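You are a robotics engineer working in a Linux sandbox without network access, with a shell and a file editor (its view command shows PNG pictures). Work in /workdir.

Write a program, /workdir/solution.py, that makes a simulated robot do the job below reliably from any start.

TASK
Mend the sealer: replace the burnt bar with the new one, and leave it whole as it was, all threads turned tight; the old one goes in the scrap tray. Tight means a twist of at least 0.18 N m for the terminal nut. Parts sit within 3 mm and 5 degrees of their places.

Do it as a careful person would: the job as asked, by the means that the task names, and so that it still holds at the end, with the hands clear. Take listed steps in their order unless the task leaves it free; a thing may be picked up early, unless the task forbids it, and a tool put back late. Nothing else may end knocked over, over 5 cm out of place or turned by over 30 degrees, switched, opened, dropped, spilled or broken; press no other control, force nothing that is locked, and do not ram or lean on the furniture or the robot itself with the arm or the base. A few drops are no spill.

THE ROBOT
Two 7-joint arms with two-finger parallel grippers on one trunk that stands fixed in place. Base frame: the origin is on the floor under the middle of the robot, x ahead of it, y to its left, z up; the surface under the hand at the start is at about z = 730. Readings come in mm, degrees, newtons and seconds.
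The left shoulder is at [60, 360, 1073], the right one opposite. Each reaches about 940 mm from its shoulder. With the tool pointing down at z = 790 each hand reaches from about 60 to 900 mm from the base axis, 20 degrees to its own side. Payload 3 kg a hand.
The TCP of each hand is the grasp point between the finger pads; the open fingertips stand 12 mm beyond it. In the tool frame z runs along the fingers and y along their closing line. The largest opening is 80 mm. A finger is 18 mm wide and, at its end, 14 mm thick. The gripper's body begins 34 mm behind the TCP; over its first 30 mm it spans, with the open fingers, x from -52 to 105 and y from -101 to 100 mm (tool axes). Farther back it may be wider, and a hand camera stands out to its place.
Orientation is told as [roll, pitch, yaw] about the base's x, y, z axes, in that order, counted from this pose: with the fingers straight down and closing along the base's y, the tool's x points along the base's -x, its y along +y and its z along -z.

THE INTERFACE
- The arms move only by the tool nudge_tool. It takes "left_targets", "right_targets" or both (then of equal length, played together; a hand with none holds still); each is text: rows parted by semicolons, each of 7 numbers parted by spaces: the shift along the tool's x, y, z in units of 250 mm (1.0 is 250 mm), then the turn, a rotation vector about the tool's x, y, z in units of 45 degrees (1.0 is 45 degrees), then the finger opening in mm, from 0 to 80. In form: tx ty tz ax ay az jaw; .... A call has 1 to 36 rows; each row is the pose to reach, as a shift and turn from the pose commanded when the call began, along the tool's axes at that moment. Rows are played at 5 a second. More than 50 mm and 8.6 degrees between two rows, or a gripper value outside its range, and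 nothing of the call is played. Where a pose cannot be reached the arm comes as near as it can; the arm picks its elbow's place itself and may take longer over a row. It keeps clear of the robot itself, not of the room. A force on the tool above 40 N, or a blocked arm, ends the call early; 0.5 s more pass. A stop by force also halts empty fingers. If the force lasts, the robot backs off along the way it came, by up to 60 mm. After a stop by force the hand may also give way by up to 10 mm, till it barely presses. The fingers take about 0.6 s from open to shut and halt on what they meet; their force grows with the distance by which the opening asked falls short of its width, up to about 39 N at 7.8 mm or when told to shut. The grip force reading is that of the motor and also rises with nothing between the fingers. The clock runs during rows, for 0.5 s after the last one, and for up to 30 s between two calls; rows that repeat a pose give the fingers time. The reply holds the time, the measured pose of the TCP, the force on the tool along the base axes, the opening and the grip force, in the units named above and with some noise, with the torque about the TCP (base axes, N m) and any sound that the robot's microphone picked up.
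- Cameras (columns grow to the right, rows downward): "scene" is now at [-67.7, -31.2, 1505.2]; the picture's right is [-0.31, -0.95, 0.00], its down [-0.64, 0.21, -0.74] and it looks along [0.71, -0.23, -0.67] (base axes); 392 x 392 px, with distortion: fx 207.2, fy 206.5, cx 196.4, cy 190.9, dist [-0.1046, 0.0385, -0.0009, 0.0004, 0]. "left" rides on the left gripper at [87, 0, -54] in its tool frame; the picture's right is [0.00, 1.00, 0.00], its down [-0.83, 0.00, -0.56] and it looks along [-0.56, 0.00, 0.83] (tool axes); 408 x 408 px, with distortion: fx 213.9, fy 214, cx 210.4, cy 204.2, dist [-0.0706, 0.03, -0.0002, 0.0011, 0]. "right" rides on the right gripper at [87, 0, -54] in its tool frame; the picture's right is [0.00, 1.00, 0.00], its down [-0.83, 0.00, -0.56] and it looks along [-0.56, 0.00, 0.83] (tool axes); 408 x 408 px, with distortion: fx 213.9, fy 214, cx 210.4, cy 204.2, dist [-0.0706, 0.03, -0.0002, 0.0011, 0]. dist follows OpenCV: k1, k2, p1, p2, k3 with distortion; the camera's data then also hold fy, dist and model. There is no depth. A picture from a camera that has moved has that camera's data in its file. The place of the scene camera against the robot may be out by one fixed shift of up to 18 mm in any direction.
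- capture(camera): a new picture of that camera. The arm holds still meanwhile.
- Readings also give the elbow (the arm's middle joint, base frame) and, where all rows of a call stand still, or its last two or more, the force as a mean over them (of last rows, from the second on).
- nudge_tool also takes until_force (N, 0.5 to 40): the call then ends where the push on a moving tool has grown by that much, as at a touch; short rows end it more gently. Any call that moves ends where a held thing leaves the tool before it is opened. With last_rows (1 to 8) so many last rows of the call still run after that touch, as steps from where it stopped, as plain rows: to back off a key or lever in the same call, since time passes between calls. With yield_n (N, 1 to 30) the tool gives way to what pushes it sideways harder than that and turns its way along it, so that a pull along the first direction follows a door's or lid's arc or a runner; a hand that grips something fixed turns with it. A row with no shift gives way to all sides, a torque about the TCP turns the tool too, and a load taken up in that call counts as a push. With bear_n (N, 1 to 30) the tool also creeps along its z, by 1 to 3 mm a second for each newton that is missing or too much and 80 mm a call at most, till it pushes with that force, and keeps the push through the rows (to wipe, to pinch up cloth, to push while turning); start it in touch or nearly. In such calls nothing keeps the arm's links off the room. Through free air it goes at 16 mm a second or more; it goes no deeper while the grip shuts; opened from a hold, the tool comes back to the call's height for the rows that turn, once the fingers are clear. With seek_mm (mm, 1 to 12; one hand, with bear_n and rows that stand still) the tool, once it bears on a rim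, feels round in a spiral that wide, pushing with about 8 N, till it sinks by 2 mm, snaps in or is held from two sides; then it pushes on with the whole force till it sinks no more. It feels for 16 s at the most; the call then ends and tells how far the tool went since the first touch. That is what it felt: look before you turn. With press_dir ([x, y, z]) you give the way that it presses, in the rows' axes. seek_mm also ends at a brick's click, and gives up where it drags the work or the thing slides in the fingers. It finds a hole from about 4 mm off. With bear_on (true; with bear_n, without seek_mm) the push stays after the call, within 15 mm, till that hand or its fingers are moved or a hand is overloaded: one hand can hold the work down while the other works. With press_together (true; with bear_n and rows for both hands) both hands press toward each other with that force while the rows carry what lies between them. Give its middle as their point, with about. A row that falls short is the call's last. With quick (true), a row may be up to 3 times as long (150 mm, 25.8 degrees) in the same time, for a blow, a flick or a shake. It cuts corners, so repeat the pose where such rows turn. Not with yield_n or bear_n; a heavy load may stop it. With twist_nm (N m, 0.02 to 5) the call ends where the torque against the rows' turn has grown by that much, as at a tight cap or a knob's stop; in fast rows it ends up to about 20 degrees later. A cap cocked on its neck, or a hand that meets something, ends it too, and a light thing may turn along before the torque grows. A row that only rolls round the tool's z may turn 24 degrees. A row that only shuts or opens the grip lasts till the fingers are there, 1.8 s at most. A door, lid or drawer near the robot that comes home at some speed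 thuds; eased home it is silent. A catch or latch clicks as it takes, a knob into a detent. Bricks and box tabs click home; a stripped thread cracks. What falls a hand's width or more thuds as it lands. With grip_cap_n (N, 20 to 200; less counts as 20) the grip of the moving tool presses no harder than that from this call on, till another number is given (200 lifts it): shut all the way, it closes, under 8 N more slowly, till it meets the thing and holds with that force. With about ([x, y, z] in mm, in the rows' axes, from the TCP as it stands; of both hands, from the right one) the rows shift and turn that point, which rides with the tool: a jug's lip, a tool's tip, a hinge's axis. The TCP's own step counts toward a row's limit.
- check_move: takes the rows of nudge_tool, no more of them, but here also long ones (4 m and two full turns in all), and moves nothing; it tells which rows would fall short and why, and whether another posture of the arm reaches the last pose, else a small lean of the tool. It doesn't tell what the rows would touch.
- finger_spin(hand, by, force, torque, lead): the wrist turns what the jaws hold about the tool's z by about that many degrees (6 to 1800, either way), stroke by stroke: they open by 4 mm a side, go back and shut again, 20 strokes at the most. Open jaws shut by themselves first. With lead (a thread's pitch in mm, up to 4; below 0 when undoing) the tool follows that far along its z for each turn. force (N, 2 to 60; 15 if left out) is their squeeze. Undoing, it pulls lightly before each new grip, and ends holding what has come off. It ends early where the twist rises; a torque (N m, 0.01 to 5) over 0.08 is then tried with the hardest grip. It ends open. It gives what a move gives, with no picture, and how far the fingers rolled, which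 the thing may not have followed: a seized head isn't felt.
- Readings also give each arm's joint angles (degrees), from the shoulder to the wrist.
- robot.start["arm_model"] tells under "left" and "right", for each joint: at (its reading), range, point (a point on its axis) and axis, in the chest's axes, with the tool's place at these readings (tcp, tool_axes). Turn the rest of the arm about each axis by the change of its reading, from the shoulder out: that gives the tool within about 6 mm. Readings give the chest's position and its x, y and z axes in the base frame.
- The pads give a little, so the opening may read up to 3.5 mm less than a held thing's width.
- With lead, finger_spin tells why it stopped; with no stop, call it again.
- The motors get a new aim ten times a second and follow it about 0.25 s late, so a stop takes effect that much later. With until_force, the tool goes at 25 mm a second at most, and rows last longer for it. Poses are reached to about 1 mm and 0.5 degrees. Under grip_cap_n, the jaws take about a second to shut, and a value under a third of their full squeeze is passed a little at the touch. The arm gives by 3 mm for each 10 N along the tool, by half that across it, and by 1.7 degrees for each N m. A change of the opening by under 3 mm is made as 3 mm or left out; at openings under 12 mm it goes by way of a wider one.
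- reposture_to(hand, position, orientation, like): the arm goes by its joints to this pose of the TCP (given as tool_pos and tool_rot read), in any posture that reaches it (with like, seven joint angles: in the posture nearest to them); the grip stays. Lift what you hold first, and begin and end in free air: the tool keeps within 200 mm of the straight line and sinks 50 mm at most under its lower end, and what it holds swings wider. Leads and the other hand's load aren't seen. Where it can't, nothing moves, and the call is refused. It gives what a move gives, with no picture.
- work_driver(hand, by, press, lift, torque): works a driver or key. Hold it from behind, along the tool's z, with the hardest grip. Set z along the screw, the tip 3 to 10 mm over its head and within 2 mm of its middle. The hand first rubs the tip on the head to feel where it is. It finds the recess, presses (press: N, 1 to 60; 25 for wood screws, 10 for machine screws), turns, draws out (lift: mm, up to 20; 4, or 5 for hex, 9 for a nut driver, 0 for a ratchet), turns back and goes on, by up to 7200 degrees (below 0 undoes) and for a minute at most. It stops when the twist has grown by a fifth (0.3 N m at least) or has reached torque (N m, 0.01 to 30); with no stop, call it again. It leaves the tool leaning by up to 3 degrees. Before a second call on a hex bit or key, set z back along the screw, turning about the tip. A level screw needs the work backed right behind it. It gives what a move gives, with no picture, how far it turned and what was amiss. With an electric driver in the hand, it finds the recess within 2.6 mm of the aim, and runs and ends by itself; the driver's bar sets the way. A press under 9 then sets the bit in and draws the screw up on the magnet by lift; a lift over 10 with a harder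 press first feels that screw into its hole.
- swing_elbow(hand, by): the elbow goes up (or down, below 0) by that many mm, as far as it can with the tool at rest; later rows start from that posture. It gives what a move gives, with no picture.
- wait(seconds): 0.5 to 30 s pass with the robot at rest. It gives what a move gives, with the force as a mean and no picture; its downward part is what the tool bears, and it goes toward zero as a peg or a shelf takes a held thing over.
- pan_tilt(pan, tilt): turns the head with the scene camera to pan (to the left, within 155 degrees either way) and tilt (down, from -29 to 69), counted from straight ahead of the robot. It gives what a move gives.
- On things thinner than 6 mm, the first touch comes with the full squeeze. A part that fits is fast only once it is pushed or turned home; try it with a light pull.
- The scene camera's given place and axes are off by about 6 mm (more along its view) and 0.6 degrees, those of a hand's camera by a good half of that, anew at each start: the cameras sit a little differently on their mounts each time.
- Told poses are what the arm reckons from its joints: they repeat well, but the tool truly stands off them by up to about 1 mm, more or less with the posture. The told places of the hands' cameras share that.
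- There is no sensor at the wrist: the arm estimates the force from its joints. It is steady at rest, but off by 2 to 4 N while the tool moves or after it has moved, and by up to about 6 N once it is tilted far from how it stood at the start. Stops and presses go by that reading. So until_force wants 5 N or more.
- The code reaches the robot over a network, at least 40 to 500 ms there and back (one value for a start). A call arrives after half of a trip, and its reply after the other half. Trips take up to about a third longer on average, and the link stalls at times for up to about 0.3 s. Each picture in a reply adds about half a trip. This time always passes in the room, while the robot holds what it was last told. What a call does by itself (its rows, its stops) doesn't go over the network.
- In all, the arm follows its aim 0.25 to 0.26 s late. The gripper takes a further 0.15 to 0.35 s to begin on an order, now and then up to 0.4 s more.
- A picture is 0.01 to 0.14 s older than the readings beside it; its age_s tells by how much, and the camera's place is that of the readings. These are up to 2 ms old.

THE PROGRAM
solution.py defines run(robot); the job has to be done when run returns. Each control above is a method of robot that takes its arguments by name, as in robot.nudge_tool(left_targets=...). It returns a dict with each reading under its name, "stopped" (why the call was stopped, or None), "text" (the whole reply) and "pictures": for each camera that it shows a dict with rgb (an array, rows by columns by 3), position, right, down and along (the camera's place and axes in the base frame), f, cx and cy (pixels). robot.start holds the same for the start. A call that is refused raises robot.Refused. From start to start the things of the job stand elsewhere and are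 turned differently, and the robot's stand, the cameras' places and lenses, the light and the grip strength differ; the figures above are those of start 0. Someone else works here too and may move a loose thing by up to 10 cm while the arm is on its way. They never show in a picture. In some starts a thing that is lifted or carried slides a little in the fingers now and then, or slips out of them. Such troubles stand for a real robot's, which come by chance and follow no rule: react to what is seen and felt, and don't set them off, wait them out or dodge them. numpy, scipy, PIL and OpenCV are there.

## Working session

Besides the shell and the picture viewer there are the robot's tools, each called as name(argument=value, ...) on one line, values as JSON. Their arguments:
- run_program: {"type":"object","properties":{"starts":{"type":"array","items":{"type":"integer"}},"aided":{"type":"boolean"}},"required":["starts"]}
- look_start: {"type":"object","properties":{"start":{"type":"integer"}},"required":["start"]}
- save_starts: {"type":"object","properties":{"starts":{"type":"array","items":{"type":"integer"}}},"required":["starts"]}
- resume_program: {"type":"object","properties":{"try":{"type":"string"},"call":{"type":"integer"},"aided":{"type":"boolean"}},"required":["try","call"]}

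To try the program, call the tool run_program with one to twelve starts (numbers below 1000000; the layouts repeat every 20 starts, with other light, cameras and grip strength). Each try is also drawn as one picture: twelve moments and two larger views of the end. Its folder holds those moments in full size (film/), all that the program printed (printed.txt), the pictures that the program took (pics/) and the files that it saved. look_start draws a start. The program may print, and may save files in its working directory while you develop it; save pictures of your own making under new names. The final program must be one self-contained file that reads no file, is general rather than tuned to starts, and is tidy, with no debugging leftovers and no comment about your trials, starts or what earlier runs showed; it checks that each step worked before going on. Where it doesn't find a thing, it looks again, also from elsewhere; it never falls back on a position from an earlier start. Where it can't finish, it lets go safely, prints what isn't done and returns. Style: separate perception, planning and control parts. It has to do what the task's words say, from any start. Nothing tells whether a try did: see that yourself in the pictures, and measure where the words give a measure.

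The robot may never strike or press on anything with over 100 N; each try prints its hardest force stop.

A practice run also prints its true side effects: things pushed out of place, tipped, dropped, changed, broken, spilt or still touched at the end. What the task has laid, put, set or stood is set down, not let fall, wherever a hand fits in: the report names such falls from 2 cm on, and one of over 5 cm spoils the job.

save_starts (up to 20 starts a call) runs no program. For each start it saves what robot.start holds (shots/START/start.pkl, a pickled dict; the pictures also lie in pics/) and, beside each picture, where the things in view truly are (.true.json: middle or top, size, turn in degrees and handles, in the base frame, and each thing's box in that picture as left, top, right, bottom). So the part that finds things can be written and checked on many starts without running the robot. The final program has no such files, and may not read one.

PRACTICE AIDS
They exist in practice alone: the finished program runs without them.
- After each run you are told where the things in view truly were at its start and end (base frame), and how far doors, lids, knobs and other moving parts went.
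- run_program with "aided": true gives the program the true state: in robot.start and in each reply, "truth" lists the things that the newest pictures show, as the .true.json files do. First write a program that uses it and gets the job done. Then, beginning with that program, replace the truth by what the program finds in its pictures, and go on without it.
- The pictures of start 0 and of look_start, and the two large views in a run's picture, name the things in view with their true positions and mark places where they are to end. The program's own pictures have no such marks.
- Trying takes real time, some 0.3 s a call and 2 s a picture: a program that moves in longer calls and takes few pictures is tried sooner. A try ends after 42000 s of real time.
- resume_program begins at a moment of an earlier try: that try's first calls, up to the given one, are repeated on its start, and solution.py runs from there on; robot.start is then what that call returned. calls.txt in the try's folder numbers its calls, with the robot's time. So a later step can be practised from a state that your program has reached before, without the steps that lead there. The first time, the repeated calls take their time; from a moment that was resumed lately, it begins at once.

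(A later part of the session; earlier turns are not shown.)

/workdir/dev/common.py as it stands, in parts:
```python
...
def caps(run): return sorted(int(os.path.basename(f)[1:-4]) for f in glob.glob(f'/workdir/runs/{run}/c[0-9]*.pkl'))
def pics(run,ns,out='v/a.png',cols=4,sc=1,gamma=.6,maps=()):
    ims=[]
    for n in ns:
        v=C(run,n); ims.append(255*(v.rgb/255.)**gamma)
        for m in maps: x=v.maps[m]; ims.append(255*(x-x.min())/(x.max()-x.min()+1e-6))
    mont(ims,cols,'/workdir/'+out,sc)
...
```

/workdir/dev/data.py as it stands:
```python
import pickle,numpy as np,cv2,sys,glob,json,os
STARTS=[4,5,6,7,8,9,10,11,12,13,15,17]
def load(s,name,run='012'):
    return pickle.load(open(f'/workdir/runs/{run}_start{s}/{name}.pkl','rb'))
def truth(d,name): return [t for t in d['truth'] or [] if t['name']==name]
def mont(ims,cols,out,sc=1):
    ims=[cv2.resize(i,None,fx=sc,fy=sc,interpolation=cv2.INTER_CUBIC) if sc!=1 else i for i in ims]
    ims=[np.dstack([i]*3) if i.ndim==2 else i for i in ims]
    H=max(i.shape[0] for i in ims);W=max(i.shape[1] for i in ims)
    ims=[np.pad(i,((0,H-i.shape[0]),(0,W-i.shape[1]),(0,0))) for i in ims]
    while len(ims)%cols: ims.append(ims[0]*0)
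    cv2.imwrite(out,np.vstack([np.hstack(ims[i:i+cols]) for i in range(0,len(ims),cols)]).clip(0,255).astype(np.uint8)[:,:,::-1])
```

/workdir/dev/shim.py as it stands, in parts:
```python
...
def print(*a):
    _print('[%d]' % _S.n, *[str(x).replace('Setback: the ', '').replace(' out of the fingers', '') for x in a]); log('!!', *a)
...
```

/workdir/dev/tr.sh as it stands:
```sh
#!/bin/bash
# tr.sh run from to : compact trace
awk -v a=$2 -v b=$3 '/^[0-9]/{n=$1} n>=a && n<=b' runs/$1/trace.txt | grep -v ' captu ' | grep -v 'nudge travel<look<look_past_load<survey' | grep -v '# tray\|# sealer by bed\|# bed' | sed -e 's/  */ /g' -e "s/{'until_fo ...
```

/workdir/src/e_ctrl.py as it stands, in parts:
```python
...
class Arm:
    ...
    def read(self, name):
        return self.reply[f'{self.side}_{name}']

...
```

```bash
cd /workdir; dev/tr.sh 028_start44 126 240 180 | grep -v 'look<_looks\|measure_sealer'
```

```text
127 400.8 travel<lift_old_bar<scrap_old_bar<_experiment [687.0, -195.4, 833.8] [-0.3, 0.1, 90.0] F [1.0, -0.9, 3.5] w 40.0 j [-15.8, 40.7] 
128 402.8 feel<approach<lift_old_bar<scrap_old_bar uf8.0 [687.2, -194.8, 808.1] [0.1, 0.0, 90.4] F [-0.3, 1.1, 1.3] w 40.0 j [-16.5, 39.0] 
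129 404.1 set_opening<grip<lift_old_bar<scrap_old_bar [687.2, -194.8, 808.1] [0.1, 0.0, 90.4] F [-0.4, 1.4, 1.5] w 23.4 j [-16.5, 39.1] 
130 406.9 feel<lift_old_bar<scrap_old_bar<_experiment uf10.0 [686.8, -194.8, 839.8] [0.1, 0.0, 90.3] F [-0.9, -0.1, 0.0] w 23.4 j [-15.4, 41.8] 
 # INJECT (scrap_old_bar burnt bar) 31
131 415.1 travel<look<look_past_load<lay_in_tray [493.9, -382.5, 848.0] [-0.2, 0.1, 106.9] F [0.4, 1.8, 1.2] w 0.0 j [-7.3, 22.9] 
 # !! Setback: the burnt bar slipped out of the fingers.
132 416.5 set_opening<draw_back<clear_hands<_experiment [493.9, -382.5, 848.0] [-0.2, 0.1, 106.9] F [0.2, 1.7, 1.2] w 8.0 j [-7.3, 22.9] 
133 418.5 feel<draw_back<clear_hands<_experiment uf12.0 [494.8, -382.7, 872.9] [-0.2, 0.1, 106.9] F [-0.8, 1.2, 0.2] w 8.0 j [-2.8, 26.8] 
 # bar burnt bar [0.71 0.69 0.51] ([ 502.56 -382.11 751.55] 107.46 4.86) [1. 0.91]
 # bar new bar [0.76 0.75 0.58] ([527.64 -96.96 752.8 ] 90.91 0.88) [1. 1.]
 # rest [527.84 -97.16 742.5 ] 90.92
 # taped [ 503.04 -380.84 751.94] 107.48 [ 0.08 -0.05 1. ] [1. 0.8] 0.23
 # bare 24.00 [ 503.26 -383.43 756.17] 107.82 [-0.06 -0.11 0.99] [0.86 0.89] 0.39 0.24
 # lies burnt bar [ 503.26 -383.43 756.17] 107.82 [-0.06 -0.11 0.99] [-282.7 154.68 -46.81 -92.68 214.73 -29.85] False
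 # grip ([ 503.05 -383.81 759.65] [107.82 -5.15 -4.86] 24.00 40.00) False
144 440.5 travel<take<pick_up<fetch [500.9, -387.0, 787.7] [-5.1, -4.9, 107.8] F [1.0, -1.8, 2.7] w 39.7 j [-31.0, 12.5] 
145 442.7 feel<approach<take<pick_up uf8.0 [503.1, -383.5, 759.4] [-5.0, -5.0, 107.8] F [0.0, -1.2, 1.1] w 39.7 j [-35.7, 9.4] 
146 448.4 set_opening<grip<take<pick_up [503.0, -383.5, 759.6] [-4.9, -4.9, 107.8] F [-0.7, -1.4, 0.5] w 26.2 j [-35.6, 9.6] 
147 449.8 feel<take<pick_up<fetch uf10.0 [502.9, -383.5, 771.2] [-5.0, -5.0, 107.8] F [1.0, 0.6, -1.7] w 26.2 j [-33.8, 10.9] 
148 453.7 travel<set_down<park<pick_up [398.6, -375.7, 760.8] [-0.4, -0.2, 90.2] F [-2.2, 0.0, 5.4] w 26.2 j [-49.4, 2.6] 
149 454.9 feel<set_down<park<pick_up uf6.0 [398.1, -375.9, 759.9] [-0.6, -0.2, 90.3] F [-0.9, -0.4, 1.7] w 26.2 j [-50.1, 2.1] 3 the TOUCH 
 # set down burnt bar True [ 0.17 0.04 15.86]
150 456.2 set_opening<set_down<park<pick_up [398.2, -375.8, 759.9] [-0.4, 0.2, 90.3] F [-0.9, 0.1, 1.1] w 40.0 j [-50.2, 2.6] 
151 457.8 set_down<park<pick_up<fetch [398.1, -376.2, 789.7] [-0.3, 0.2, 90.3] F [-0.3, 1.4, -0.3] w 40.0 j [-36.2, 7.2] 
 # taped [ 400.87 -375.47 753.98] 90.13 [ 0.12 -0.07 0.99] [0.99 0.78] 0.37
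 # bare 24.00 [ 400.13 -376.94 754.45] 90.38 [ 0.03 -0.07 1. ] [0.98 0.75] 0.60 0.35
 # lies burnt bar [ 400.13 -376.94 754.45] 90.38 [ 0.03 -0.07 1. ] [-280.51 287.61 -47.15 -81.02 288.05 -32.95] False
 # grip ([ 400.15 -377.01 755.45] [90.38 1.45 -4.07] 24.00 40.00) False
161 482.8 travel<take<pick_up<fetch [400.9, -378.5, 783.0] [1.3, -4.1, 90.2] F [2.3, -1.5, 2.3] w 40.0 j [-24.8, 8.2] 
162 484.8 feel<approach<take<pick_up uf8.0 [400.4, -376.8, 755.1] [1.3, -4.1, 90.2] F [1.0, -1.4, 1.6] w 40.0 j [-32.8, 3.3] 
163 490.6 set_opening<grip<take<pick_up [400.2, -377.2, 755.2] [1.2, -4.0, 90.2] F [1.8, 0.4, 0.3] w 26.2 j [-33.0, 3.2] 
164 492.0 feel<take<pick_up<fetch uf10.0 [399.6, -377.3, 766.8] [1.3, -4.1, 90.2] F [0.9, -0.4, -1.3] w 26.2 j [-30.2, 5.4] 
165 492.8 travel<set_down<park<pick_up [397.9, -377.0, 758.5] [0.2, -0.7, 90.6] F [-0.1, -0.2, 2.5] w 26.2 j [-38.7, 1.8] 
166 494.3 feel<set_down<park<pick_up uf6.0 [397.9, -375.9, 755.3] [0.0, -0.3, 90.2] F [0.1, -0.6, 5.4] w 26.2 j [-40.2, 0.8] 5 the TOUCH 
 # set down burnt bar True [-0.13 0.5 12.8 ]
167 495.9 set_opening<set_down<park<pick_up [397.8, -375.9, 755.3] [0.0, -0.3, 90.2] F [0.2, -1.0, 2.1] w 40.3 j [-40.2, 0.8] 
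168 497.5 set_down<park<pick_up<fetch [398.3, -376.6, 785.3] [0.0, -0.3, 90.2] F [0.4, -1.4, 0.8] w 40.3 j [-30.9, 6.2] 
 # taped [ 400.06 -374.37 753.75] 89.82 [ 0.14 -0.07 0.99] [0.98 0.83] 0.35
 # bare 24.00 [ 399.4 -375.99 754.09] 90.07 [ 0.06 -0.07 1. ] [0.98 0.73] 0.60 0.33
 # lies burnt bar [ 399.4 -375.99 754.09] 90.07 [ 0.06 -0.07 1. ] [-279.81 288.32 -47.92 -80.38 287.93 -32.91] False
 # grip ([ 399.47 -376.06 755.08] [90.07 3.54 -4.3 ] 24.00 40.00) False
178 522.8 travel<take<pick_up<fetch [401.1, -377.9, 782.3] [3.5, -4.3, 90.1] F [3.4, -2.4, 1.8] w 40.0 j [-10.8, 10.5] 
179 524.8 feel<approach<take<pick_up uf8.0 [399.3, -376.4, 755.1] [3.5, -4.3, 90.0] F [1.3, -0.1, 2.3] w 40.0 j [-17.2, 5.8] 
180 530.6 set_opening<grip<take<pick_up [399.4, -376.4, 755.6] [3.2, -4.3, 90.0] F [0.4, -0.3, 0.7] w 26.2 j [-17.3, 5.4] 
181 532.0 feel<take<pick_up<fetch uf10.0 [399.5, -376.0, 766.1] [3.6, -4.4, 90.0] F [0.5, -1.5, -3.4] w 26.2 j [-15.2, 7.8] 
182 533.0 travel<set_down<park<pick_up [397.5, -375.6, 758.5] [0.2, -0.1, 90.1] F [0.0, -0.1, 2.4] w 26.2 j [-31.0, 0.9] 
183 534.4 feel<set_down<park<pick_up uf6.0 [397.7, -375.6, 755.1] [0.4, -0.4, 90.1] F [0.2, -0.1, 3.0] w 26.2 j [-31.1, 0.5] 4 the TOUCH 
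 # set down burnt bar True [ 0.23 0.59 12.6 ]
184 535.8 set_opening<set_down<park<pick_up [397.6, -375.5, 755.1] [-0.1, -0.2, 90.1] F [0.2, -0.1, 2.2] w 40.3 j [-31.6, -0.3] 
185 537.4 set_down<park<pick_up<fetch [397.1, -376.4, 784.9] [-0.1, -0.2, 90.1] F [0.5, -1.3, -0.2] w 40.3 j [-25.7, 5.2] 
 # taped [ 400.1 -374.47 753.53] 89.58 [ 0.13 -0.07 0.99] [0.98 0.79] 0.36
 # bare 24.00 [ 399.33 -375.92 754.06] 89.88 [ 0.04 -0.08 1. ] [0.98 0.72] 0.59 0.33
 # lies burnt bar [ 399.33 -375.92 754.06] 89.88 [ 0.04 -0.08 1. ] [-279.82 288.89 -48.12 -80.41 287.77 -32.76] False
 # grip ([ 399.37 -376. 755.06] [89.88 2.57 -4.41] 24.00 40.00) False
195 562.8 travel<take<pick_up<fetch [400.3, -377.8, 783.3] [2.5, -4.6, 89.7] F [1.6, -0.9, 2.5] w 40.0 j [-3.6, 8.9] 
196 564.9 feel<approach<take<pick_up uf8.0 [399.6, -376.5, 755.0] [2.5, -4.6, 89.6] F [-0.5, -1.0, 2.0] w 40.0 j [-8.5, 3.7] 
197 570.7 set_opening<grip<take<pick_up [399.6, -376.5, 755.2] [2.3, -4.5, 89.6] F [-0.1, 0.7, 1.2] w 26.2 j [-8.5, 3.5] 
198 572.1 feel<take<pick_up<fetch uf10.0 [399.2, -376.3, 766.3] [2.6, -4.7, 89.6] F [0.5, -0.9, -1.9] w 26.2 j [-7.3, 5.8] 
199 573.2 travel<set_down<park<pick_up [398.4, -376.0, 758.6] [0.2, -0.3, 90.5] F [1.0, -0.4, 2.5] w 26.2 j [-14.0, 0.0] 
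200 574.8 feel<set_down<park<pick_up uf6.0 [398.0, -376.4, 754.9] [0.2, -0.2, 90.3] F [0.8, -0.3, 0.6] w 26.2 j [-14.2, -0.8] 5 the TOUCH 
 # set down burnt bar True [ 0.09 -0.12 12.4 ]
201 576.2 set_opening<set_down<park<pick_up [397.8, -375.9, 755.1] [0.0, 0.2, 90.3] F [0.4, -1.0, 1.4] w 40.3 j [-14.3, -1.1] 
202 577.8 set_down<park<pick_up<fetch [397.9, -376.1, 784.5] [0.0, 0.2, 90.3] F [-0.4, -1.7, -0.6] w 40.3 j [-12.6, 4.5] 
 # taped [ 400.3 -374.16 753.14] 89.82 [ 0.13 -0.07 0.99] [0.94 0.76] 0.36
 # bare 24.00 [ 399.28 -375.97 754.37] 90.15 [-0.02 -0.08 1. ] [0.98 0.72] 0.61 0.34
 # lies burnt bar [ 399.28 -375.97 754.37] 90.15 [-0.02 -0.08 1. ] [-280.01 288.14 -47.77 -80.59 288.31 -32.5 ] False
 # grip ([ 399.26 -376.05 755.36] [90.15 -1.26 -4.38] 24.00 40.00) False
211 600.5 travel<take<pick_up<fetch [398.7, -378.1, 783.9] [-1.3, -4.3, 90.3] F [0.7, -0.2, 1.0] w 40.0 j [10.2, 2.9] 
212 602.6 feel<approach<take<pick_up uf8.0 [399.2, -376.1, 755.6] [-1.2, -4.4, 90.3] F [-2.0, -1.1, 3.6] w 40.0 j [8.5, -2.5] 
213 608.4 set_opening<grip<take<pick_up [399.1, -376.2, 755.5] [-1.2, -4.4, 90.2] F [0.6, -0.2, 0.7] w 26.2 j [8.5, -2.5] 
214 609.8 feel<take<pick_up<fetch uf10.0 [399.4, -375.9, 767.1] [-1.2, -4.4, 90.2] F [1.9, 0.1, -0.6] w 26.2 j [8.6, -0.3] 
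215 610.6 travel<set_down<park<pick_up [398.1, -376.8, 758.9] [-0.3, -0.7, 90.2] F [0.8, -1.5, 1.4] w 26.2 j [7.3, -1.0] 
216 612.2 feel<set_down<park<pick_up uf6.0 [397.7, -375.0, 755.2] [0.1, -0.6, 90.2] F [0.1, 0.1, 1.4] w 26.2 j [7.1, -1.1] 5 the TOUCH 
 # set down burnt bar True [ 0.36 0.82 12.7 ]
217 613.6 set_opening<set_down<park<pick_up [397.9, -375.6, 755.1] [-0.2, 0.1, 90.3] F [-0.1, 0.8, 2.7] w 40.3 j [7.1, -1.5] 
218 615.1 set_down<park<pick_up<fetch [397.6, -375.9, 784.8] [-0.1, 0.1, 90.3] F [0.1, -0.7, 1.1] w 40.3 j [5.8, 4.1] 
 # taped [ 400.63 -374.63 753.96] 89.96 [ 0.12 -0.07 0.99] [0.99 0.77] 0.37
 # bare 24.00 [ 400. -375.75 750.1 ] 90.43 [-0. 0.03 1. ] [0.91 0.58] 0.54 0.22
 # lies burnt bar [ 400. -375.75 750.1 ] 90.43 [-0. 0.03 1. ] [-279.8 287.19 -40.98 -79.92 287.97 -47.81] False
 # grip ([ 400. -375.72 751.1 ] [90.43 -0.16 1.96] 24.00 40.00) True
228 640.2 travel<take<pick_up<fetch [400.0, -375.5, 779.0] [-0.2, 1.7, 90.5] F [0.2, 0.3, 1.8] w 40.0 j [6.8, 3.1] 
229 642.2 feel<approach<take<pick_up uf8.0 [400.6, -375.2, 751.1] [-0.2, 1.7, 90.5] F [-1.0, 0.4, 2.8] w 40.0 j [7.7, -2.0] 
230 643.0 approach<take<pick_up<fetch [400.3, -376.2, 750.9] [-0.3, 2.1, 90.4] F [-0.8, -0.5, 2.2] w 40.0 j [7.7, -2.3] 
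231 648.7 set_opening<grip<take<pick_up [400.4, -375.3, 751.2] [-0.3, 2.1, 90.5] F [-0.1, 0.6, 0.2] w 26.6 j [7.7, -2.2] 
232 650.1 feel<take<pick_up<fetch uf10.0 [400.2, -375.6, 762.1] [-0.3, 2.1, 90.5] F [1.3, -1.0, -0.8] w 26.6 j [7.4, -0.3] 
233 653.1 travel<look<look_past_load<lay_in_tray [466.2, -486.1, 822.9] [0.3, 0.2, 106.6] F [-0.8, -1.2, -0.3] w 26.6 j [2.5, 18.5] 
 # !! Setback: the scrap tray is not where it was.
235 655.2 feel<draw_back<clear_hands<_experiment uf12.0 [465.7, -486.3, 847.7] [0.3, 0.2, 106.6] F [0.8, 0.6, -2.6] w 26.6 j [1.0, 22.5] 
```

```bash
cd /workdir; dev/tr.sh 028_start41 117 165 170 | grep -v 'look<_looks\|measure_sealer\|# rest\|# bar '; echo ......; dev/tr.sh 028_start41 208 360 170 | grep -v 'look<_looks\|measure_sealer\|# rest\|# bar new\|draw_back\|# taped'
```

```text
117 385.3 travel<set_down<park<take_off_nut [509.7, -7.1, 847.0] [0.0, 0.1, -0.1] F [0.7, -2.7, 0.6] w 0.0 j [-10.5, 34.0] ['heard: thud']
 # !! Setback: the outer nut slipped out of the fingers.
118 386.6 set_opening<draw_back<clear_hands<_experiment [509.7, -7.1, 847.0] [0.0, 0.1, -0.1] F [0.7, -2.7, 0.6] w 7.9 j [-10.5, 34.0] 
119 388.8 feel<draw_back<clear_hands<_experiment uf12.0 [509.5, -6.9, 871.4] [0.0, 0.1, -0.1] F [-0.4, -1.4, -0.4] w 7.9 j [-9.2, 36.8] 
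 # guesses ((0.72 [505.39 -6.96 745.3 ] 0.00) (0.44 [506.89 -9.96 745.3 ] 0.00) (0.30 [577.39 -2.46 745.3 ] 0.00) (0.40 [ 685.39 -110.46 813.3 ] 0.00))
 # match 0.05 [512.64 -2.04 744.1 ] [ 0.77 -0.64 0. ]
 # nut outer nut [505.39 -6.96 730.3 ] None
 # match 0.21 [579.47 -9.96 747.32] [0.78 0. 0.63]
 # nut outer nut [577.39 -2.46 730.3 ] ([579.47 -9.96 747.32] [0.78 0. 0.63])
 # match 0.20 [580. -9.21 747.32] [0.78 0. 0.63]
 # nut outer nut [572.67 -9.96 730.3 ] ([580. -9.21 747.32] [0.78 0. 0.63])
 # grip None False
 # drag [573.2 -9.21 770.04] [0. 0. 0.] 4 [561.18 -19.2 770.04] 0.00
144 437.5 travel<drag<pick_up<fetch [573.1, -9.0, 794.7] [0.2, 0.0, 0.1] F [-1.5, -3.2, -0.3] w 0.0 j [-12.9, 33.7] 
145 442.3 feel<drag<pick_up<fetch uf6.0 [573.2, -9.6, 764.0] [0.2, 0.0, 0.1] F [-0.5, -2.1, 1.7] w 0.0 j [-13.8, 31.1] 
 # !! Setback: the outer nut was not felt where it was seen.
146 443.7 set_opening<draw_back<clear_hands<_experiment [573.1, -9.6, 764.0] [0.1, 0.0, 0.1] F [-0.5, -2.2, 1.7] w 7.9 j [-13.8, 31.1] 
147 445.6 feel<draw_back<clear_hands<_experiment uf12.0 [573.1, -9.8, 789.0] [0.1, 0.0, 0.1] F [-0.4, -3.0, -0.2] w 7.9 j [-12.9, 33.2] 
 # guesses ((0.67 [512.5 74.79 745.3 ] 0.00) (0.30 [577. -3.21 745.3 ] 0.00) (0.43 [517. 61.29 745.3 ] 0.00) (0.26 [628. -34.71 745.3 ] 0.00))
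 # nut outer nut [512.5 74.79 730.3 ] ([512.44 74.93 744.93] [0. 0. 1.])
......
208 587.2 feel<lift_old_bar<scrap_old_bar<_experiment uf10.0 [687.6, -145.5, 838.7] [0.0, 0.1, 90.1] F [0.8, -2.3, -2.4] w 23.5 j [-19.7, 44.0] 
 # INJECT (scrap_old_bar burnt bar) 28
209 594.8 travel<look<look_past_load<lay_in_tray [462.3, -317.2, 878.9] [-0.2, 0.0, 85.9] F [0.2, -1.8, 0.5] w 0.0 j [2.2, 26.4] ['heard: thud']
 # !! Setback: the burnt bar slipped out of the fingers.
 # bar burnt bar [] None [0. 0.]
 # guesses ((0.38 [ 484.76 -314.49 754.3 ] 87.00) (0.36 [ 482.26 -319.49 742.3 ] 87.00) (0.21 [ 449.76 -309.49 742.3 ] 84.00) (0.20 [ 449.76 -321.99 754.3 ] 87.00))
 # bare 24.00 [ 486.87 -320.7 746.58] 86.20 [0.03 0.01 1. ] [1. 0.96] 0.36 -0.03
 # lies burnt bar [ 486.87 -320.7 746.58] 86.20 [0.03 0.01 1. ] [-275.34 207.65 -46.47 -75.79 194.55 -48.98] False
 # bare 24.00 [ 486.86 -320.88 745.95] 86.26 [0.03 0.01 1. ] [1. 0.94] 0.38 -0.00
 # lies burnt bar [ 486.86 -320.88 745.95] 86.26 [0.03 0.01 1. ] [-275.41 207.37 -47.61 -75.82 194.53 -49.1 ] False
 # grip None True
 # drag [ 486.86 -320.88 757.95] [-3.74 0. 0. ] 2 [ 490.85 -330.89 757.95] 0.00
231 646.0 travel<drag<pick_up<fetch [487.3, -321.1, 782.8] [0.3, -0.1, -3.9] F [0.7, -2.7, 2.7] w 70.1 j [-26.4, 14.2] 
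232 650.5 feel<drag<pick_up<fetch uf6.0 [486.8, -321.1, 756.8] [0.2, 0.0, -3.7] F [-1.6, -2.4, 1.6] w 70.1 j [-30.6, 11.0] 20 the TOUCH 
233 652.1 drag<pick_up<fetch<scrap_old_bar {'bear_n': 8.0} [490.2, -331.1, 756.2] [0.0, 0.0, -3.7] F [-4.7, -0.9, 9.3] w 69.8 j [-30.6, 11.3] 
234 653.3 drag<pick_up<fetch<scrap_old_bar [490.1, -331.3, 778.9] [0.0, -0.1, -3.8] F [0.3, -1.5, 0.6] w 70.1 j [-26.9, 14.0] 
 # bare 24.00 [ 489.25 -324.46 745.74] 86.19 [0.04 0.01 1. ] [1. 0.9] 0.38 -0.00
 # lies burnt bar [ 489.25 -324.46 745.74] 86.19 [0.04 0.01 1. ] [-279.25 204.65 -47.05 -79.7 191.66 -50.06] False
 # grip ([ 485.53 -384.24 752.64] [86.19 -9.51 0.86] 24.00 31.00) True
244 679.0 travel<take<pick_up<fetch [480.7, -384.3, 780.3] [-9.7, 0.9, 86.2] F [0.4, -1.5, -0.3] w 30.7 j [-71.7, 4.8] 
245 680.7 feel<approach<take<pick_up uf8.0 [482.5, -383.9, 768.7] [-9.4, 0.9, 86.2] F [-2.4, -1.3, 5.1] w 30.7 j [-75.3, 4.5] 5 the TOUCH 
 # !! Setback: the hand touched something where it expected room.
 # bar burnt bar [] None [0. 0.]
 # guesses ((0.38 [ 486.75 -316.96 754.3 ] 87.00) (0.36 [ 486.75 -324.46 742.3 ] 87.00) (0.24 [ 541.75 -326.96 742.3 ] 84.00) (0.23 [ 539.25 -331.96 754.3 ] 84.00))
 # bare 24.00 [ 488.37 -313.85 743.31] 85.42 [0.09 0.04 1. ] [0.31 0.75] 0.36 -0.01
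 # lies burnt bar [ 488.37 -313.85 743.31] 85.42 [0.09 0.04 1. ] [-268.45 206.88 -46.13 -69.3 191.22 -55.85] False
 # bare 24.00 [ 488.36 -313.62 743.82] 85.42 [0.09 0.04 1. ] [0.32 0.77] 0.36 -0.00
 # lies burnt bar [ 488.36 -313.62 743.82] 85.42 [0.09 0.04 1. ] [-268.26 206.97 -45.95 -69.08 191.4 -55.01] False
 # grip ([ 481.71 -403.01 753.86] [ 85.42 -11.11 2.59] 24.00 31.00) True
267 730.4 travel<take<pick_up<fetch [476.8, -401.7, 781.9] [-11.4, 2.2, 85.7] F [0.7, 0.2, 0.6] w 31.2 j [84.9, 7.0] 
268 732.0 feel<approach<take<pick_up uf8.0 [479.3, -401.5, 769.0] [-11.2, 2.5, 85.6] F [-0.4, -2.5, -0.3] w 31.2 j [90.6, 11.1] 6 the TOUCH 
 # !! Setback: the hand touched something where it expected room.
 # bar burnt bar [] None [0. 0.]
 # guesses ((0.39 [ 483.36 -316.12 754.3 ] 84.00) (0.38 [ 485.86 -323.62 742.3 ] 84.00) (0.24 [ 538.36 -318.62 742.3 ] 84.00) (0.24 [ 538.36 -308.62 754.3 ] 84.00))
 # bare 24.00 [ 485.38 -314.14 743.87] 84.13 [0.05 0.05 1. ] [0.34 0.78] 0.39 -0.01
 # lies burnt bar [ 485.38 -314.14 743.87] 84.13 [0.05 0.05 1. ] [-268.56 212.18 -45.32 -69.83 192.14 -55.55] False
 # bare 24.00 [ 485.21 -314.76 744.28] 84.30 [0.07 0.04 1. ] [0.22 0.78] 0.39 -0.00
 # bare 10.00 [ 483.98 -304.52 750.4 ] 85.07 [0.09 0.14 0.99] [0.24 0.04] 0.04 0.01
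 # bar burnt bar [] None [0. 0.]
 # bare 24.00 [ 483.37 -330.45 746.89] 84.40 [ 0.03 -0.01 1. ] [1. 0.87] 0.40 -0.00
 # lies burnt bar [ 483.37 -330.45 746.89] 84.40 [ 0.03 -0.01 1. ] [-284.88 213.84 -47.88 -85.82 194.51 -46.94] False
 # grip ([ 474.71 -420.05 749.96] [84.4 -1.96 -0.27] 24.00 31.00) True
290 782.8 travel<take<pick_up<fetch [473.3, -419.3, 777.9] [-1.9, 0.1, 84.5] F [0.2, -1.3, 0.5] w 31.2 j [64.8, 22.5] 
291 784.5 feel<approach<take<pick_up uf8.0 [473.9, -420.3, 764.9] [-1.9, -0.1, 84.4] F [-1.6, -0.7, 1.1] w 31.2 j [68.6, 22.4] 5 the TOUCH 
 # !! Setback: the hand touched something where it expected room.
 # bar burnt bar [] None [0. 0.]
 # guesses ((0.39 [ 480.87 -317.95 754.3 ] 84.00) (0.38 [ 483.37 -325.45 742.3 ] 84.00) (0.24 [ 533.37 -317.95 754.3 ] 84.00) (0.24 [ 535.87 -310.45 742.3 ] 84.00))
 # bare 24.00 [ 481.52 -325.1 745.95] 83.48 [0.04 0.01 1. ] [0.99 0.91] 0.40 -0.01
 # lies burnt bar [ 481.52 -325.1 745.95] 83.48 [0.04 0.01 1. ] [-279.35 217.3 -47.18 -80.64 194.76 -49.51] False
 # bare 24.00 [ 481.22 -325.31 745.9 ] 83.45 [0.05 0.01 1. ] [1. 0.92] 0.41 -0.00
 # lies burnt bar [ 481.22 -325.31 745.9 ] 83.45 [0.05 0.01 1. ] [-279.74 217.89 -46.91 -81.04 195.35 -49.89] False
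 # grip ([ 472.94 -399.75 753.01] [83.45 -1.42 0.85] 24.00 31.00) True
313 835.1 travel<take<pick_up<fetch [471.6, -399.3, 780.7] [-1.5, 0.7, 83.6] F [-0.2, -1.9, 1.4] w 31.2 j [60.9, 20.7] 
314 837.0 feel<approach<take<pick_up uf8.0 [473.2, -399.5, 753.0] [-1.5, 0.8, 83.6] F [0.1, -1.4, 1.7] w 31.2 j [70.3, 21.2] 
315 838.4 set_opening<grip<take<pick_up [473.2, -399.6, 753.0] [-1.5, 0.8, 83.6] F [0.2, -1.0, 1.5] w 23.3 j [70.3, 21.2] 
316 840.4 feel<take<pick_up<fetch uf10.0 [472.6, -399.4, 773.0] [-1.5, 0.9, 83.6] F [-0.4, -3.5, -1.8] w 23.3 j [65.2, 22.0] 
317 844.1 travel<set_down<park<fetch [358.5, -419.8, 782.2] [0.2, 0.0, 89.7] F [-0.3, -2.4, -0.2] w 23.3 j [70.7, 13.2] 
318 849.7 feel<set_down<park<fetch uf6.0 [359.2, -419.6, 749.1] [0.1, 0.1, 89.7] F [-0.8, -0.9, 0.1] w 23.3 j [90.5, 19.5] 25 the TOUCH 
 # set down burnt bar True [ 0.66 -0.04 1.81]
319 851.1 set_opening<set_down<park<fetch [359.2, -419.7, 749.1] [0.2, 0.1, 89.7] F [-0.2, -1.0, -0.6] w 37.2 j [90.4, 19.5] 
320 852.8 set_down<park<fetch<scrap_old_bar [359.2, -419.1, 779.2] [0.2, 0.0, 89.7] F [-0.4, -0.2, 0.7] w 37.2 j [76.7, 16.9] 
 # bare 24.00 [ 359.71 -345.26 740.76] 89.75 [-0. 0.01 1. ] [1. 0.94] 0.44 -0.00
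 # lies burnt bar [ 359.71 -345.26 740.76] 89.75 [-0. 0.01 1. ] [-300.54 328.31 -52.86 -100.54 327.66 -54.22] False
 # grip ([ 359.7 -345.24 744.26] [89.75 -0.24 0.39] 24.00 40.00) True
330 878.4 travel<take<pick_up<fetch [359.1, -344.8, 772.4] [-0.4, 0.3, 89.9] F [0.5, -3.0, 2.1] w 40.1 j [81.1, 14.2] 
331 880.6 feel<approach<take<pick_up uf8.0 [359.6, -344.7, 744.2] [-0.3, 0.2, 89.9] F [-0.1, -2.0, 0.8] w 40.1 j [93.8, 17.0] 
332 882.0 set_opening<grip<take<pick_up [359.5, -344.7, 744.2] [-0.3, 0.2, 89.9] F [0.2, -2.1, 0.4] w 23.5 j [93.8, 17.0] 
333 883.4 feel<take<pick_up<fetch uf10.0 [359.4, -345.3, 756.5] [-0.3, 0.2, 89.9] F [-1.1, -1.5, -2.2] w 23.5 j [88.9, 15.9] 
334 884.9 travel<look<look_past_load<lay_in_tray [385.4, -353.2, 801.5] [0.3, 0.1, 84.3] F [-0.7, -2.0, 1.3] w 0.0 j [57.4, 16.3]  5 the held thing left the tool 
 # !! Setback: the burnt bar slipped out of the fingers.
 # bar burnt bar [] None [0. 0.]
 # guesses ((0.33 [ 378.02 -348.77 742.3 ] 87.00) (0.31 [ 383.02 -341.27 754.3 ] 87.00) (0.20 [ 443.02 -306.27 742.3 ] 81.00) (0.19 [ 445.52 -296.27 754.3 ] 81.00))
 # bare 24.00 [ 378.15 -351.57 739.64] 86.47 [0.01 0.01 1. ] [0.92 0.93] 0.42 -0.00
 # lies burnt bar [ 378.15 -351.57 739.64] 86.47 [0.01 0.01 1. ] [-306.64 315.59 -53.99 -107.01 303.5 -55.33] False
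 # bare 24.00 [ 377.91 -351.79 740.08] 86.44 [-0.01 0.01 1. ] [1. 0.92] 0.43 -0.00
 # lies burnt bar [ 377.91 -351.79 740.08] 86.44 [-0.01 0.01 1. ] [-306.48 316.12 -53.75 -106.87 303.68 -54.69] False
 # grip ([ 377.85 -351.76 746.08] [86.44 -0.6 0.27] 24.00 40.00) True
356 938.2 travel<take<pick_up<fetch [377.0, -352.1, 774.3] [-0.5, 0.2, 86.3] F [0.0, -3.3, 1.0] w 40.1 j [89.9, 36.6] 
357 940.4 feel<approach<take<pick_up uf8.0 [377.7, -351.5, 745.8] [-0.4, 0.1, 86.3] F [-1.2, -2.1, 2.1] w 40.1 j [97.0, 37.8] 
358 942.0 set_opening<grip<take<pick_up [377.8, -351.5, 745.9] [-0.5, 0.1, 86.3] F [-0.9, -2.0, 2.3] w 23.3 j [97.1, 37.8] 
359 943.3 feel<take<pick_up<fetch uf10.0 [377.6, -351.9, 757.9] [-0.4, 0.1, 86.3] F [0.0, -0.9, -0.3] w 23.3 j [94.1, 37.4] 
360 945.2 travel<look<look_past_load<lay_in_tray [395.8, -357.3, 822.3] [-0.2, 0.2, 82.6] F [-0.9, -1.9, -2.2] w 23.3 j [75.2, 39.9] 
```

```bash
cd /workdir; dev/tr.sh 028_start41 360 380 190; echo ....; dev/tr.sh 028_start41 725 750 190; cat runs/028_start41/printed.txt | tail -5; ls runs/028_start41 | grep -v pkl; dev/tr.sh 028_start40 136 220 170 | grep -A4 'lay_in_tray' | tail -12
```

```text
360 945.2 travel<look<look_past_load<lay_in_tray [395.8, -357.3, 822.3] [-0.2, 0.2, 82.6] F [-0.9, -1.9, -2.2] w 23.3 j [75.2, 39.9] 
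362 947.9 travel<set_down<lay_in_tray<scrap_old_bar [490.2, -309.5, 774.1] [-0.1, -0.1, 82.1] F [-0.6, -3.3, 0.7] w 23.3 j [78.3, 42.8] 
363 952.3 feel<set_down<lay_in_tray<scrap_old_bar uf6.0 [490.8, -309.0, 750.0] [-0.1, 0.0, 82.1] F [-0.5, -1.1, 3.0] w 23.3 j [82.1, 41.9] 18 the TOUCH 
 # set down burnt bar True [ 0.67 0.71 -0.12]
364 953.6 set_opening<set_down<lay_in_tray<scrap_old_bar [490.8, -309.0, 750.0] [-0.1, 0.0, 82.1] F [-0.8, -0.9, 2.7] w 31.2 j [82.1, 41.9] 
365 955.2 set_down<lay_in_tray<scrap_old_bar<_experiment [489.7, -309.3, 779.8] [-0.1, 0.0, 82.1] F [0.6, -1.4, 0.2] w 31.2 j [77.3, 43.0] 
 # bar new bar [0.81 0.8 0.57] ([595.29 -58.08 752. ] 88.24 1.07) [1. 1.]
 # bar burnt bar [] None [0. 0.]
 # rest [594.9 -58.4 742.3] 88.25
 # guesses ((0.38 [ 493.35 -304.28 754.3 ] 81.00) (0.36 [ 490.85 -306.78 742.3 ] 81.00) (0.24 [ 533.35 -316.78 754.3 ] 84.00) (0.24 [ 535.85 -311.78 742.3 ] 84.00))
372 975.0 travel<look<_looks<_look_at_bar [462.4, -324.7, 819.9] [-0.1, -0.1, 80.7] F [0.4, -2.3, -0.1] w 79.9 j [71.3, 42.5] 
374 976.7 travel<look<_looks<_look_at_bar [517.4, -333.3, 818.9] [0.1, 0.0, 81.2] F [-1.2, -1.9, 0.6] w 79.9 j [69.2, 46.6] 
 # taped [ 497.02 -283.47 744.1 ] 82.13 [-0.03 -0.01 1. ] [0.26 0.61] -0.01
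 # bare 24.00 [ 492.07 -310.29 753.15] 82.89 [-0.05 -0.09 0.99] [1. 0.58] 0.37 -0.04
 # lies burnt bar [ 492.07 -310.29 753.15] 82.89 [-0.05 -0.09 0.99] [-263.97 208.06 -50.55 -66.38 183.41 -31.74] False
376 982.1 travel<look<measure_sealer<fetch [688.5, -120.5, 856.3] [-0.3, -0.2, -85.1] F [-1.3, -3.2, 0.2] w 60.0 j [71.1, 73.1] 
378 987.2 travel<look<measure_sealer<fetch [687.7, -170.1, 856.4] [-0.3, -0.2, 90.4] F [0.3, -0.9, 0.5] w 60.0 j [57.6, 60.7] 
380 990.7 travel<look<_looks<_look_at_bar [566.6, -81.9, 816.9] [0.0, 0.1, 88.0] F [0.7, -2.3, 0.6] w 79.9 j [61.9, 51.8] 
....
725 1553.8 tighten<fit_nut<_experiment [687.7, -245.5, 818.3] [0.0, -0.1, -72.0] F [-3.7, -3.4, -3.5] w 26.4 j [75.5, 69.0] 
726 1554.6 tighten<fit_nut<_experiment [687.6, -245.5, 818.3] [0.1, -0.2, -77.0] F [-3.3, -4.4, -2.7] w 26.4 j [75.7, 69.2] 
727 1555.4 tighten<fit_nut<_experiment [687.5, -245.5, 818.3] [0.1, -0.2, -81.9] F [-1.9, -6.1, -1.4] w 26.4 j [75.9, 69.3] 
728 1556.2 tighten<fit_nut<_experiment [687.4, -245.5, 818.3] [0.1, -0.2, -86.8] F [-3.9, -4.4, -1.1] w 26.4 j [76.1, 69.6] 
729 1557.0 tighten<fit_nut<_experiment [687.4, -245.5, 818.4] [0.1, -0.1, -91.9] F [-1.2, -6.3, -2.3] w 26.4 j [76.3, 69.8] 
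730 1557.8 tighten<fit_nut<_experiment [687.2, -245.7, 818.4] [0.1, 0.0, -96.6] F [-1.3, -6.0, -2.0] w 26.4 j [76.6, 69.9] 
731 1558.5 tighten<fit_nut<_experiment [687.1, -245.6, 818.5] [0.1, -0.2, -101.5] F [-0.5, -7.2, -3.2] w 26.4 j [76.6, 70.1] 
 # tight 90 0.09 0.08 0.27 [0.01 0.11 0.06 0.12 0.14 0.26 0.42 0.51]
732 1561.5 set_opening<fit_nut<_experiment [686.9, -245.1, 817.3] [0.1, 0.1, -101.9] F [1.1, -2.3, 0.5] w 44.4 j [76.9, 70.0] 
733 1562.7 feel<sight_nut<fit_nut<_experiment uf8.0 [687.6, -244.8, 829.9] [0.1, 0.3, -102.4] F [0.2, -3.4, -0.9] w 44.4 j [76.1, 70.9] 
735 1564.8 feel<sight_nut<fit_nut<_experiment uf8.0 [687.9, -244.9, 829.4] [0.0, 0.0, -52.1] F [-1.3, -1.7, -0.5] w 44.4 j [72.5, 67.9] 
 # nut on stud 0 [-0.76 -0.02 -0.17]
737 1565.9 fit_nut<_experiment [687.9, -244.9, 847.6] [0.1, 0.1, -52.4] F [-1.0, -2.2, -1.1] w 44.4 j [71.2, 69.1] 
 # bar burnt bar [] None [0. 0.]
 # rest [592.9 -58.4 742.3] 88.25
 # guesses ((0.38 [ 492.07 -305.29 754.3 ] 81.00) (0.36 [ 489.57 -307.79 742.3 ] 81.00) (0.24 [ 534.57 -317.79 742.3 ] 84.00) (0.24 [ 534.57 -310.29 754.3 ] 84.00))
744 1584.0 travel<look<_looks<_look_at_bar [460.3, -325.3, 819.3] [-0.3, 0.2, 81.0] F [0.6, -2.7, 1.3] w 79.9 j [64.2, 34.5] 
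746 1585.9 travel<look<_looks<_look_at_bar [515.3, -335.1, 819.0] [0.4, -0.2, 80.8] F [-0.8, -2.9, 1.0] w 79.9 j [62.2, 40.0] 
 # taped [ 497. -283.69 744.9 ] 82.12 [-0.01 -0.01 1. ] [0.26 0.57] -0.01
 # bare 24.00 [ 493.55 -309.46 746.79] 82.04 [0.01 0. 1. ] [1. 0.89] 0.26 -0.01
 # lies burnt bar [ 493.55 -309.46 746.79] 82.04 [0.01 0. 1. ] [-263.43 208.25 -46.98 -65.37 180.44 -48.05] False
 # !! done ()
[291] hand touched something where it expected room.
[334] burnt bar slipped.
[389] new bar slipped.
[562] inner nut slipped.
[747] done []
calls.txt
film
film.png
pics
printed.txt
solution.py
trace.txt
--
189 630.8 travel<look<look_past_load<lay_in_tray [469.8, -412.9, 818.6] [-0.1, 0.1, 103.3] F [-1.8, 0.8, -0.7] w 23.5 j [-18.8, 17.6] 
190 632.1 travel<look<look_past_load<lay_in_tray [474.2, -435.7, 821.7] [0.0, 0.1, 104.4] F [-0.9, -0.5, -1.8] w 23.5 j [-17.8, 18.7] 
192 635.6 travel<set_down<lay_in_tray<scrap_old_bar [537.6, -353.4, 772.4] [-3.9, 0.0, 104.1] F [-3.0, -0.3, -0.1] w 23.5 j [-30.6, 12.3] 
193 640.5 feel<set_down<lay_in_tray<scrap_old_bar uf6.0 [538.1, -354.6, 748.4] [-3.8, 0.1, 104.1] F [-2.3, -0.2, 1.4] w 23.5 j [-33.4, 9.8] 19 the TOUCH 
 # set down burnt bar True [ 0.49 -0.32 0.14]
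194 642.0 set_opening<set_down<lay_in_tray<scrap_old_bar [538.2, -354.5, 748.4] [-3.8, 0.1, 104.1] F [-2.2, -0.5, 1.5] w 31.5 j [-33.4, 9.8] 
195 643.9 set_down<lay_in_tray<scrap_old_bar<_experiment [536.3, -354.3, 778.5] [-3.8, 0.1, 104.1] F [-0.6, -1.1, -0.4] w 31.5 j [-30.0, 13.0] 
 # bar burnt bar [] None [0. 0.]
 # bar new bar [0.79 0.78 0.6 ] ([532.86 -28.08 751.41] 88.72 0.36) [1. 1.]
 # rest [532.96 -28.26 741.9 ] 88.76
 # guesses ((0.40 [ 535.86 -349.72 753.9 ] 105.00) (0.37 [ 535.86 -354.72 741.9 ] 105.00) (0.23 [ 588.36 -349.72 741.9 ] 105.00) (0.21 [ 585.86 -347.22 753.9 ] 105.00))
```

```bash
cd /workdir; python3 - <<'E'
exec(open('/workdir/dev/common.py').read())
c=caps('028_start41'); print([x for x in c if 118<x<145],[x for x in c if 236<x<292])
pics('028_start41',[121,127,129,131,241,243,248,266])
E
```

```text
[121, 123, 125, 127, 129, 131, 133, 135, 137, 139, 141, 143] [238, 241, 243, 249, 251, 253, 255, 257, 259, 261, 264, 266, 272, 274, 276, 278, 280, 282, 284, 287, 289]Traceback (most recent call last):
  File "<stdin>", line 3, in <module>
  File "<string>", line 25, in pics
  File "<string>", line 16, in C
FileNotFoundError: [Errno 2] No such file or directory: '/workdir/runs/028_start41/c248.pkl'
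```

```bash
cd /workdir; grep -h '# match' runs/02[3-8]*/trace.txt | awk '{print $3}' | sort -n | tr '\n' ' '; echo; grep -h 'set_opening<grip' runs/02[0-8]*/trace.txt | sed -e 's/.*set_opening<grip<\([a-z_]*\).* w \([0-9.]*\) .*/\1 \2/' | sort | uniq -c | awk '{printf "%s:%s x%s, ",$2,$3,$1}'; echo; python3 - <<'E'
exec(open('/workdir/dev/common.py').read())
pics('028_start41',[123,127,131,137],gamma=.7)
E
```

```text
0.05 0.20 0.21 0.56 0.57 0.58 0.58 0.58 0.58 0.58 0.58 0.59 0.59 0.59 0.59 0.59 0.59 0.59 0.59 0.59 0.59 0.59 0.59 0.59 0.59 0.59 0.59 0.59 0.59 0.59 0.60 0.60 0.60 0.60 0.60 0.60 0.60 0.60 0.60 0.60 0.60 0.60 0.60 0.60 0.60 0.60 0.60 0.60 0.60 0.60 0.60 0.60 0.60 0.60 0.60 0.60 0.60 0.60 0.60 0.60 0.60 0.60 0.60 0.60 0.60 0.60 0.60 0.60 0.60 0.60 0.60 0.60 0.60 0.60 0.60 0.60 0.60 0.60 0.61 0.61 0.61 0.61 0.61 0.61 0.61 0.61 0.61 0.61 0.61 0.61 0.61 0.61 0.61 0.61 0.61 0.61 0.61 0.61 0.61 0.61 0.61 0.61 0.61 0.61 0.61 0.61 0.61 0.61 0.61 0.61 0.62 0.62 0.62 0.62 0.62 0.62 0.62 0.62 0.62 0.62 0.62 0.62 0.67 0.68 0.71 
_experiment:23.5 x2, fetch_bar:23.2 x1, fetch_bar:23.3 x1, fetch_bar:23.4 x2, fetch_bar:23.5 x3, fetch_bar:23.6 x1, fetch_bar:23.8 x1, fetch_bar:23.9 x1, fetch_bar:24.4 x1, fetch_nut:26.2 x2, fetch_nut:26.3 x2, fetch_nut:26.4 x1, fetch_nut:26.8 x2, fetch_nut:26.9 x3, fetch_nut:27.0 x2, fetch_nut:27.1 x3, fetch_nut:27.2 x3, lift_old_bar:23.2 x2, lift_old_bar:23.3 x1, lift_old_bar:23.4 x9, lift_old_bar:23.5 x9, lift_old_bar:23.6 x3, lift_old_bar:23.7 x1, take:14.7 x103, take:15.0 x9, take:23.1 x1, take:23.3 x3, take:23.4 x4, take:23.5 x9, take:23.7 x1, take:24.0 x2, take:26.2 x23, take:26.4 x3, take:26.5 x1, take:26.6 x91, take:26.7 x2, take:26.8 x1, take:26.9 x25, take:27.0 x6, take:27.1 x2, take:27.2 x3, take:27.4 x2, take:34.6 x1, take:9.4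 x1, take:9.5 x1, turn_over:23.2 x1, turn_over:23.6 x1, unscrew:26.2 x3, unscrew:26.3 x1, unscrew:26.4 x1, unscrew:26.5 x2, unscrew:26.6 x1, unscrew:26.8 x6, unscrew:26.9 x8, unscrew:27.0 x15, unscrew:27.1 x6, unscrew:27.2 x5, unscrew:27.3 x1, unscrew:27.4 x4, 
```

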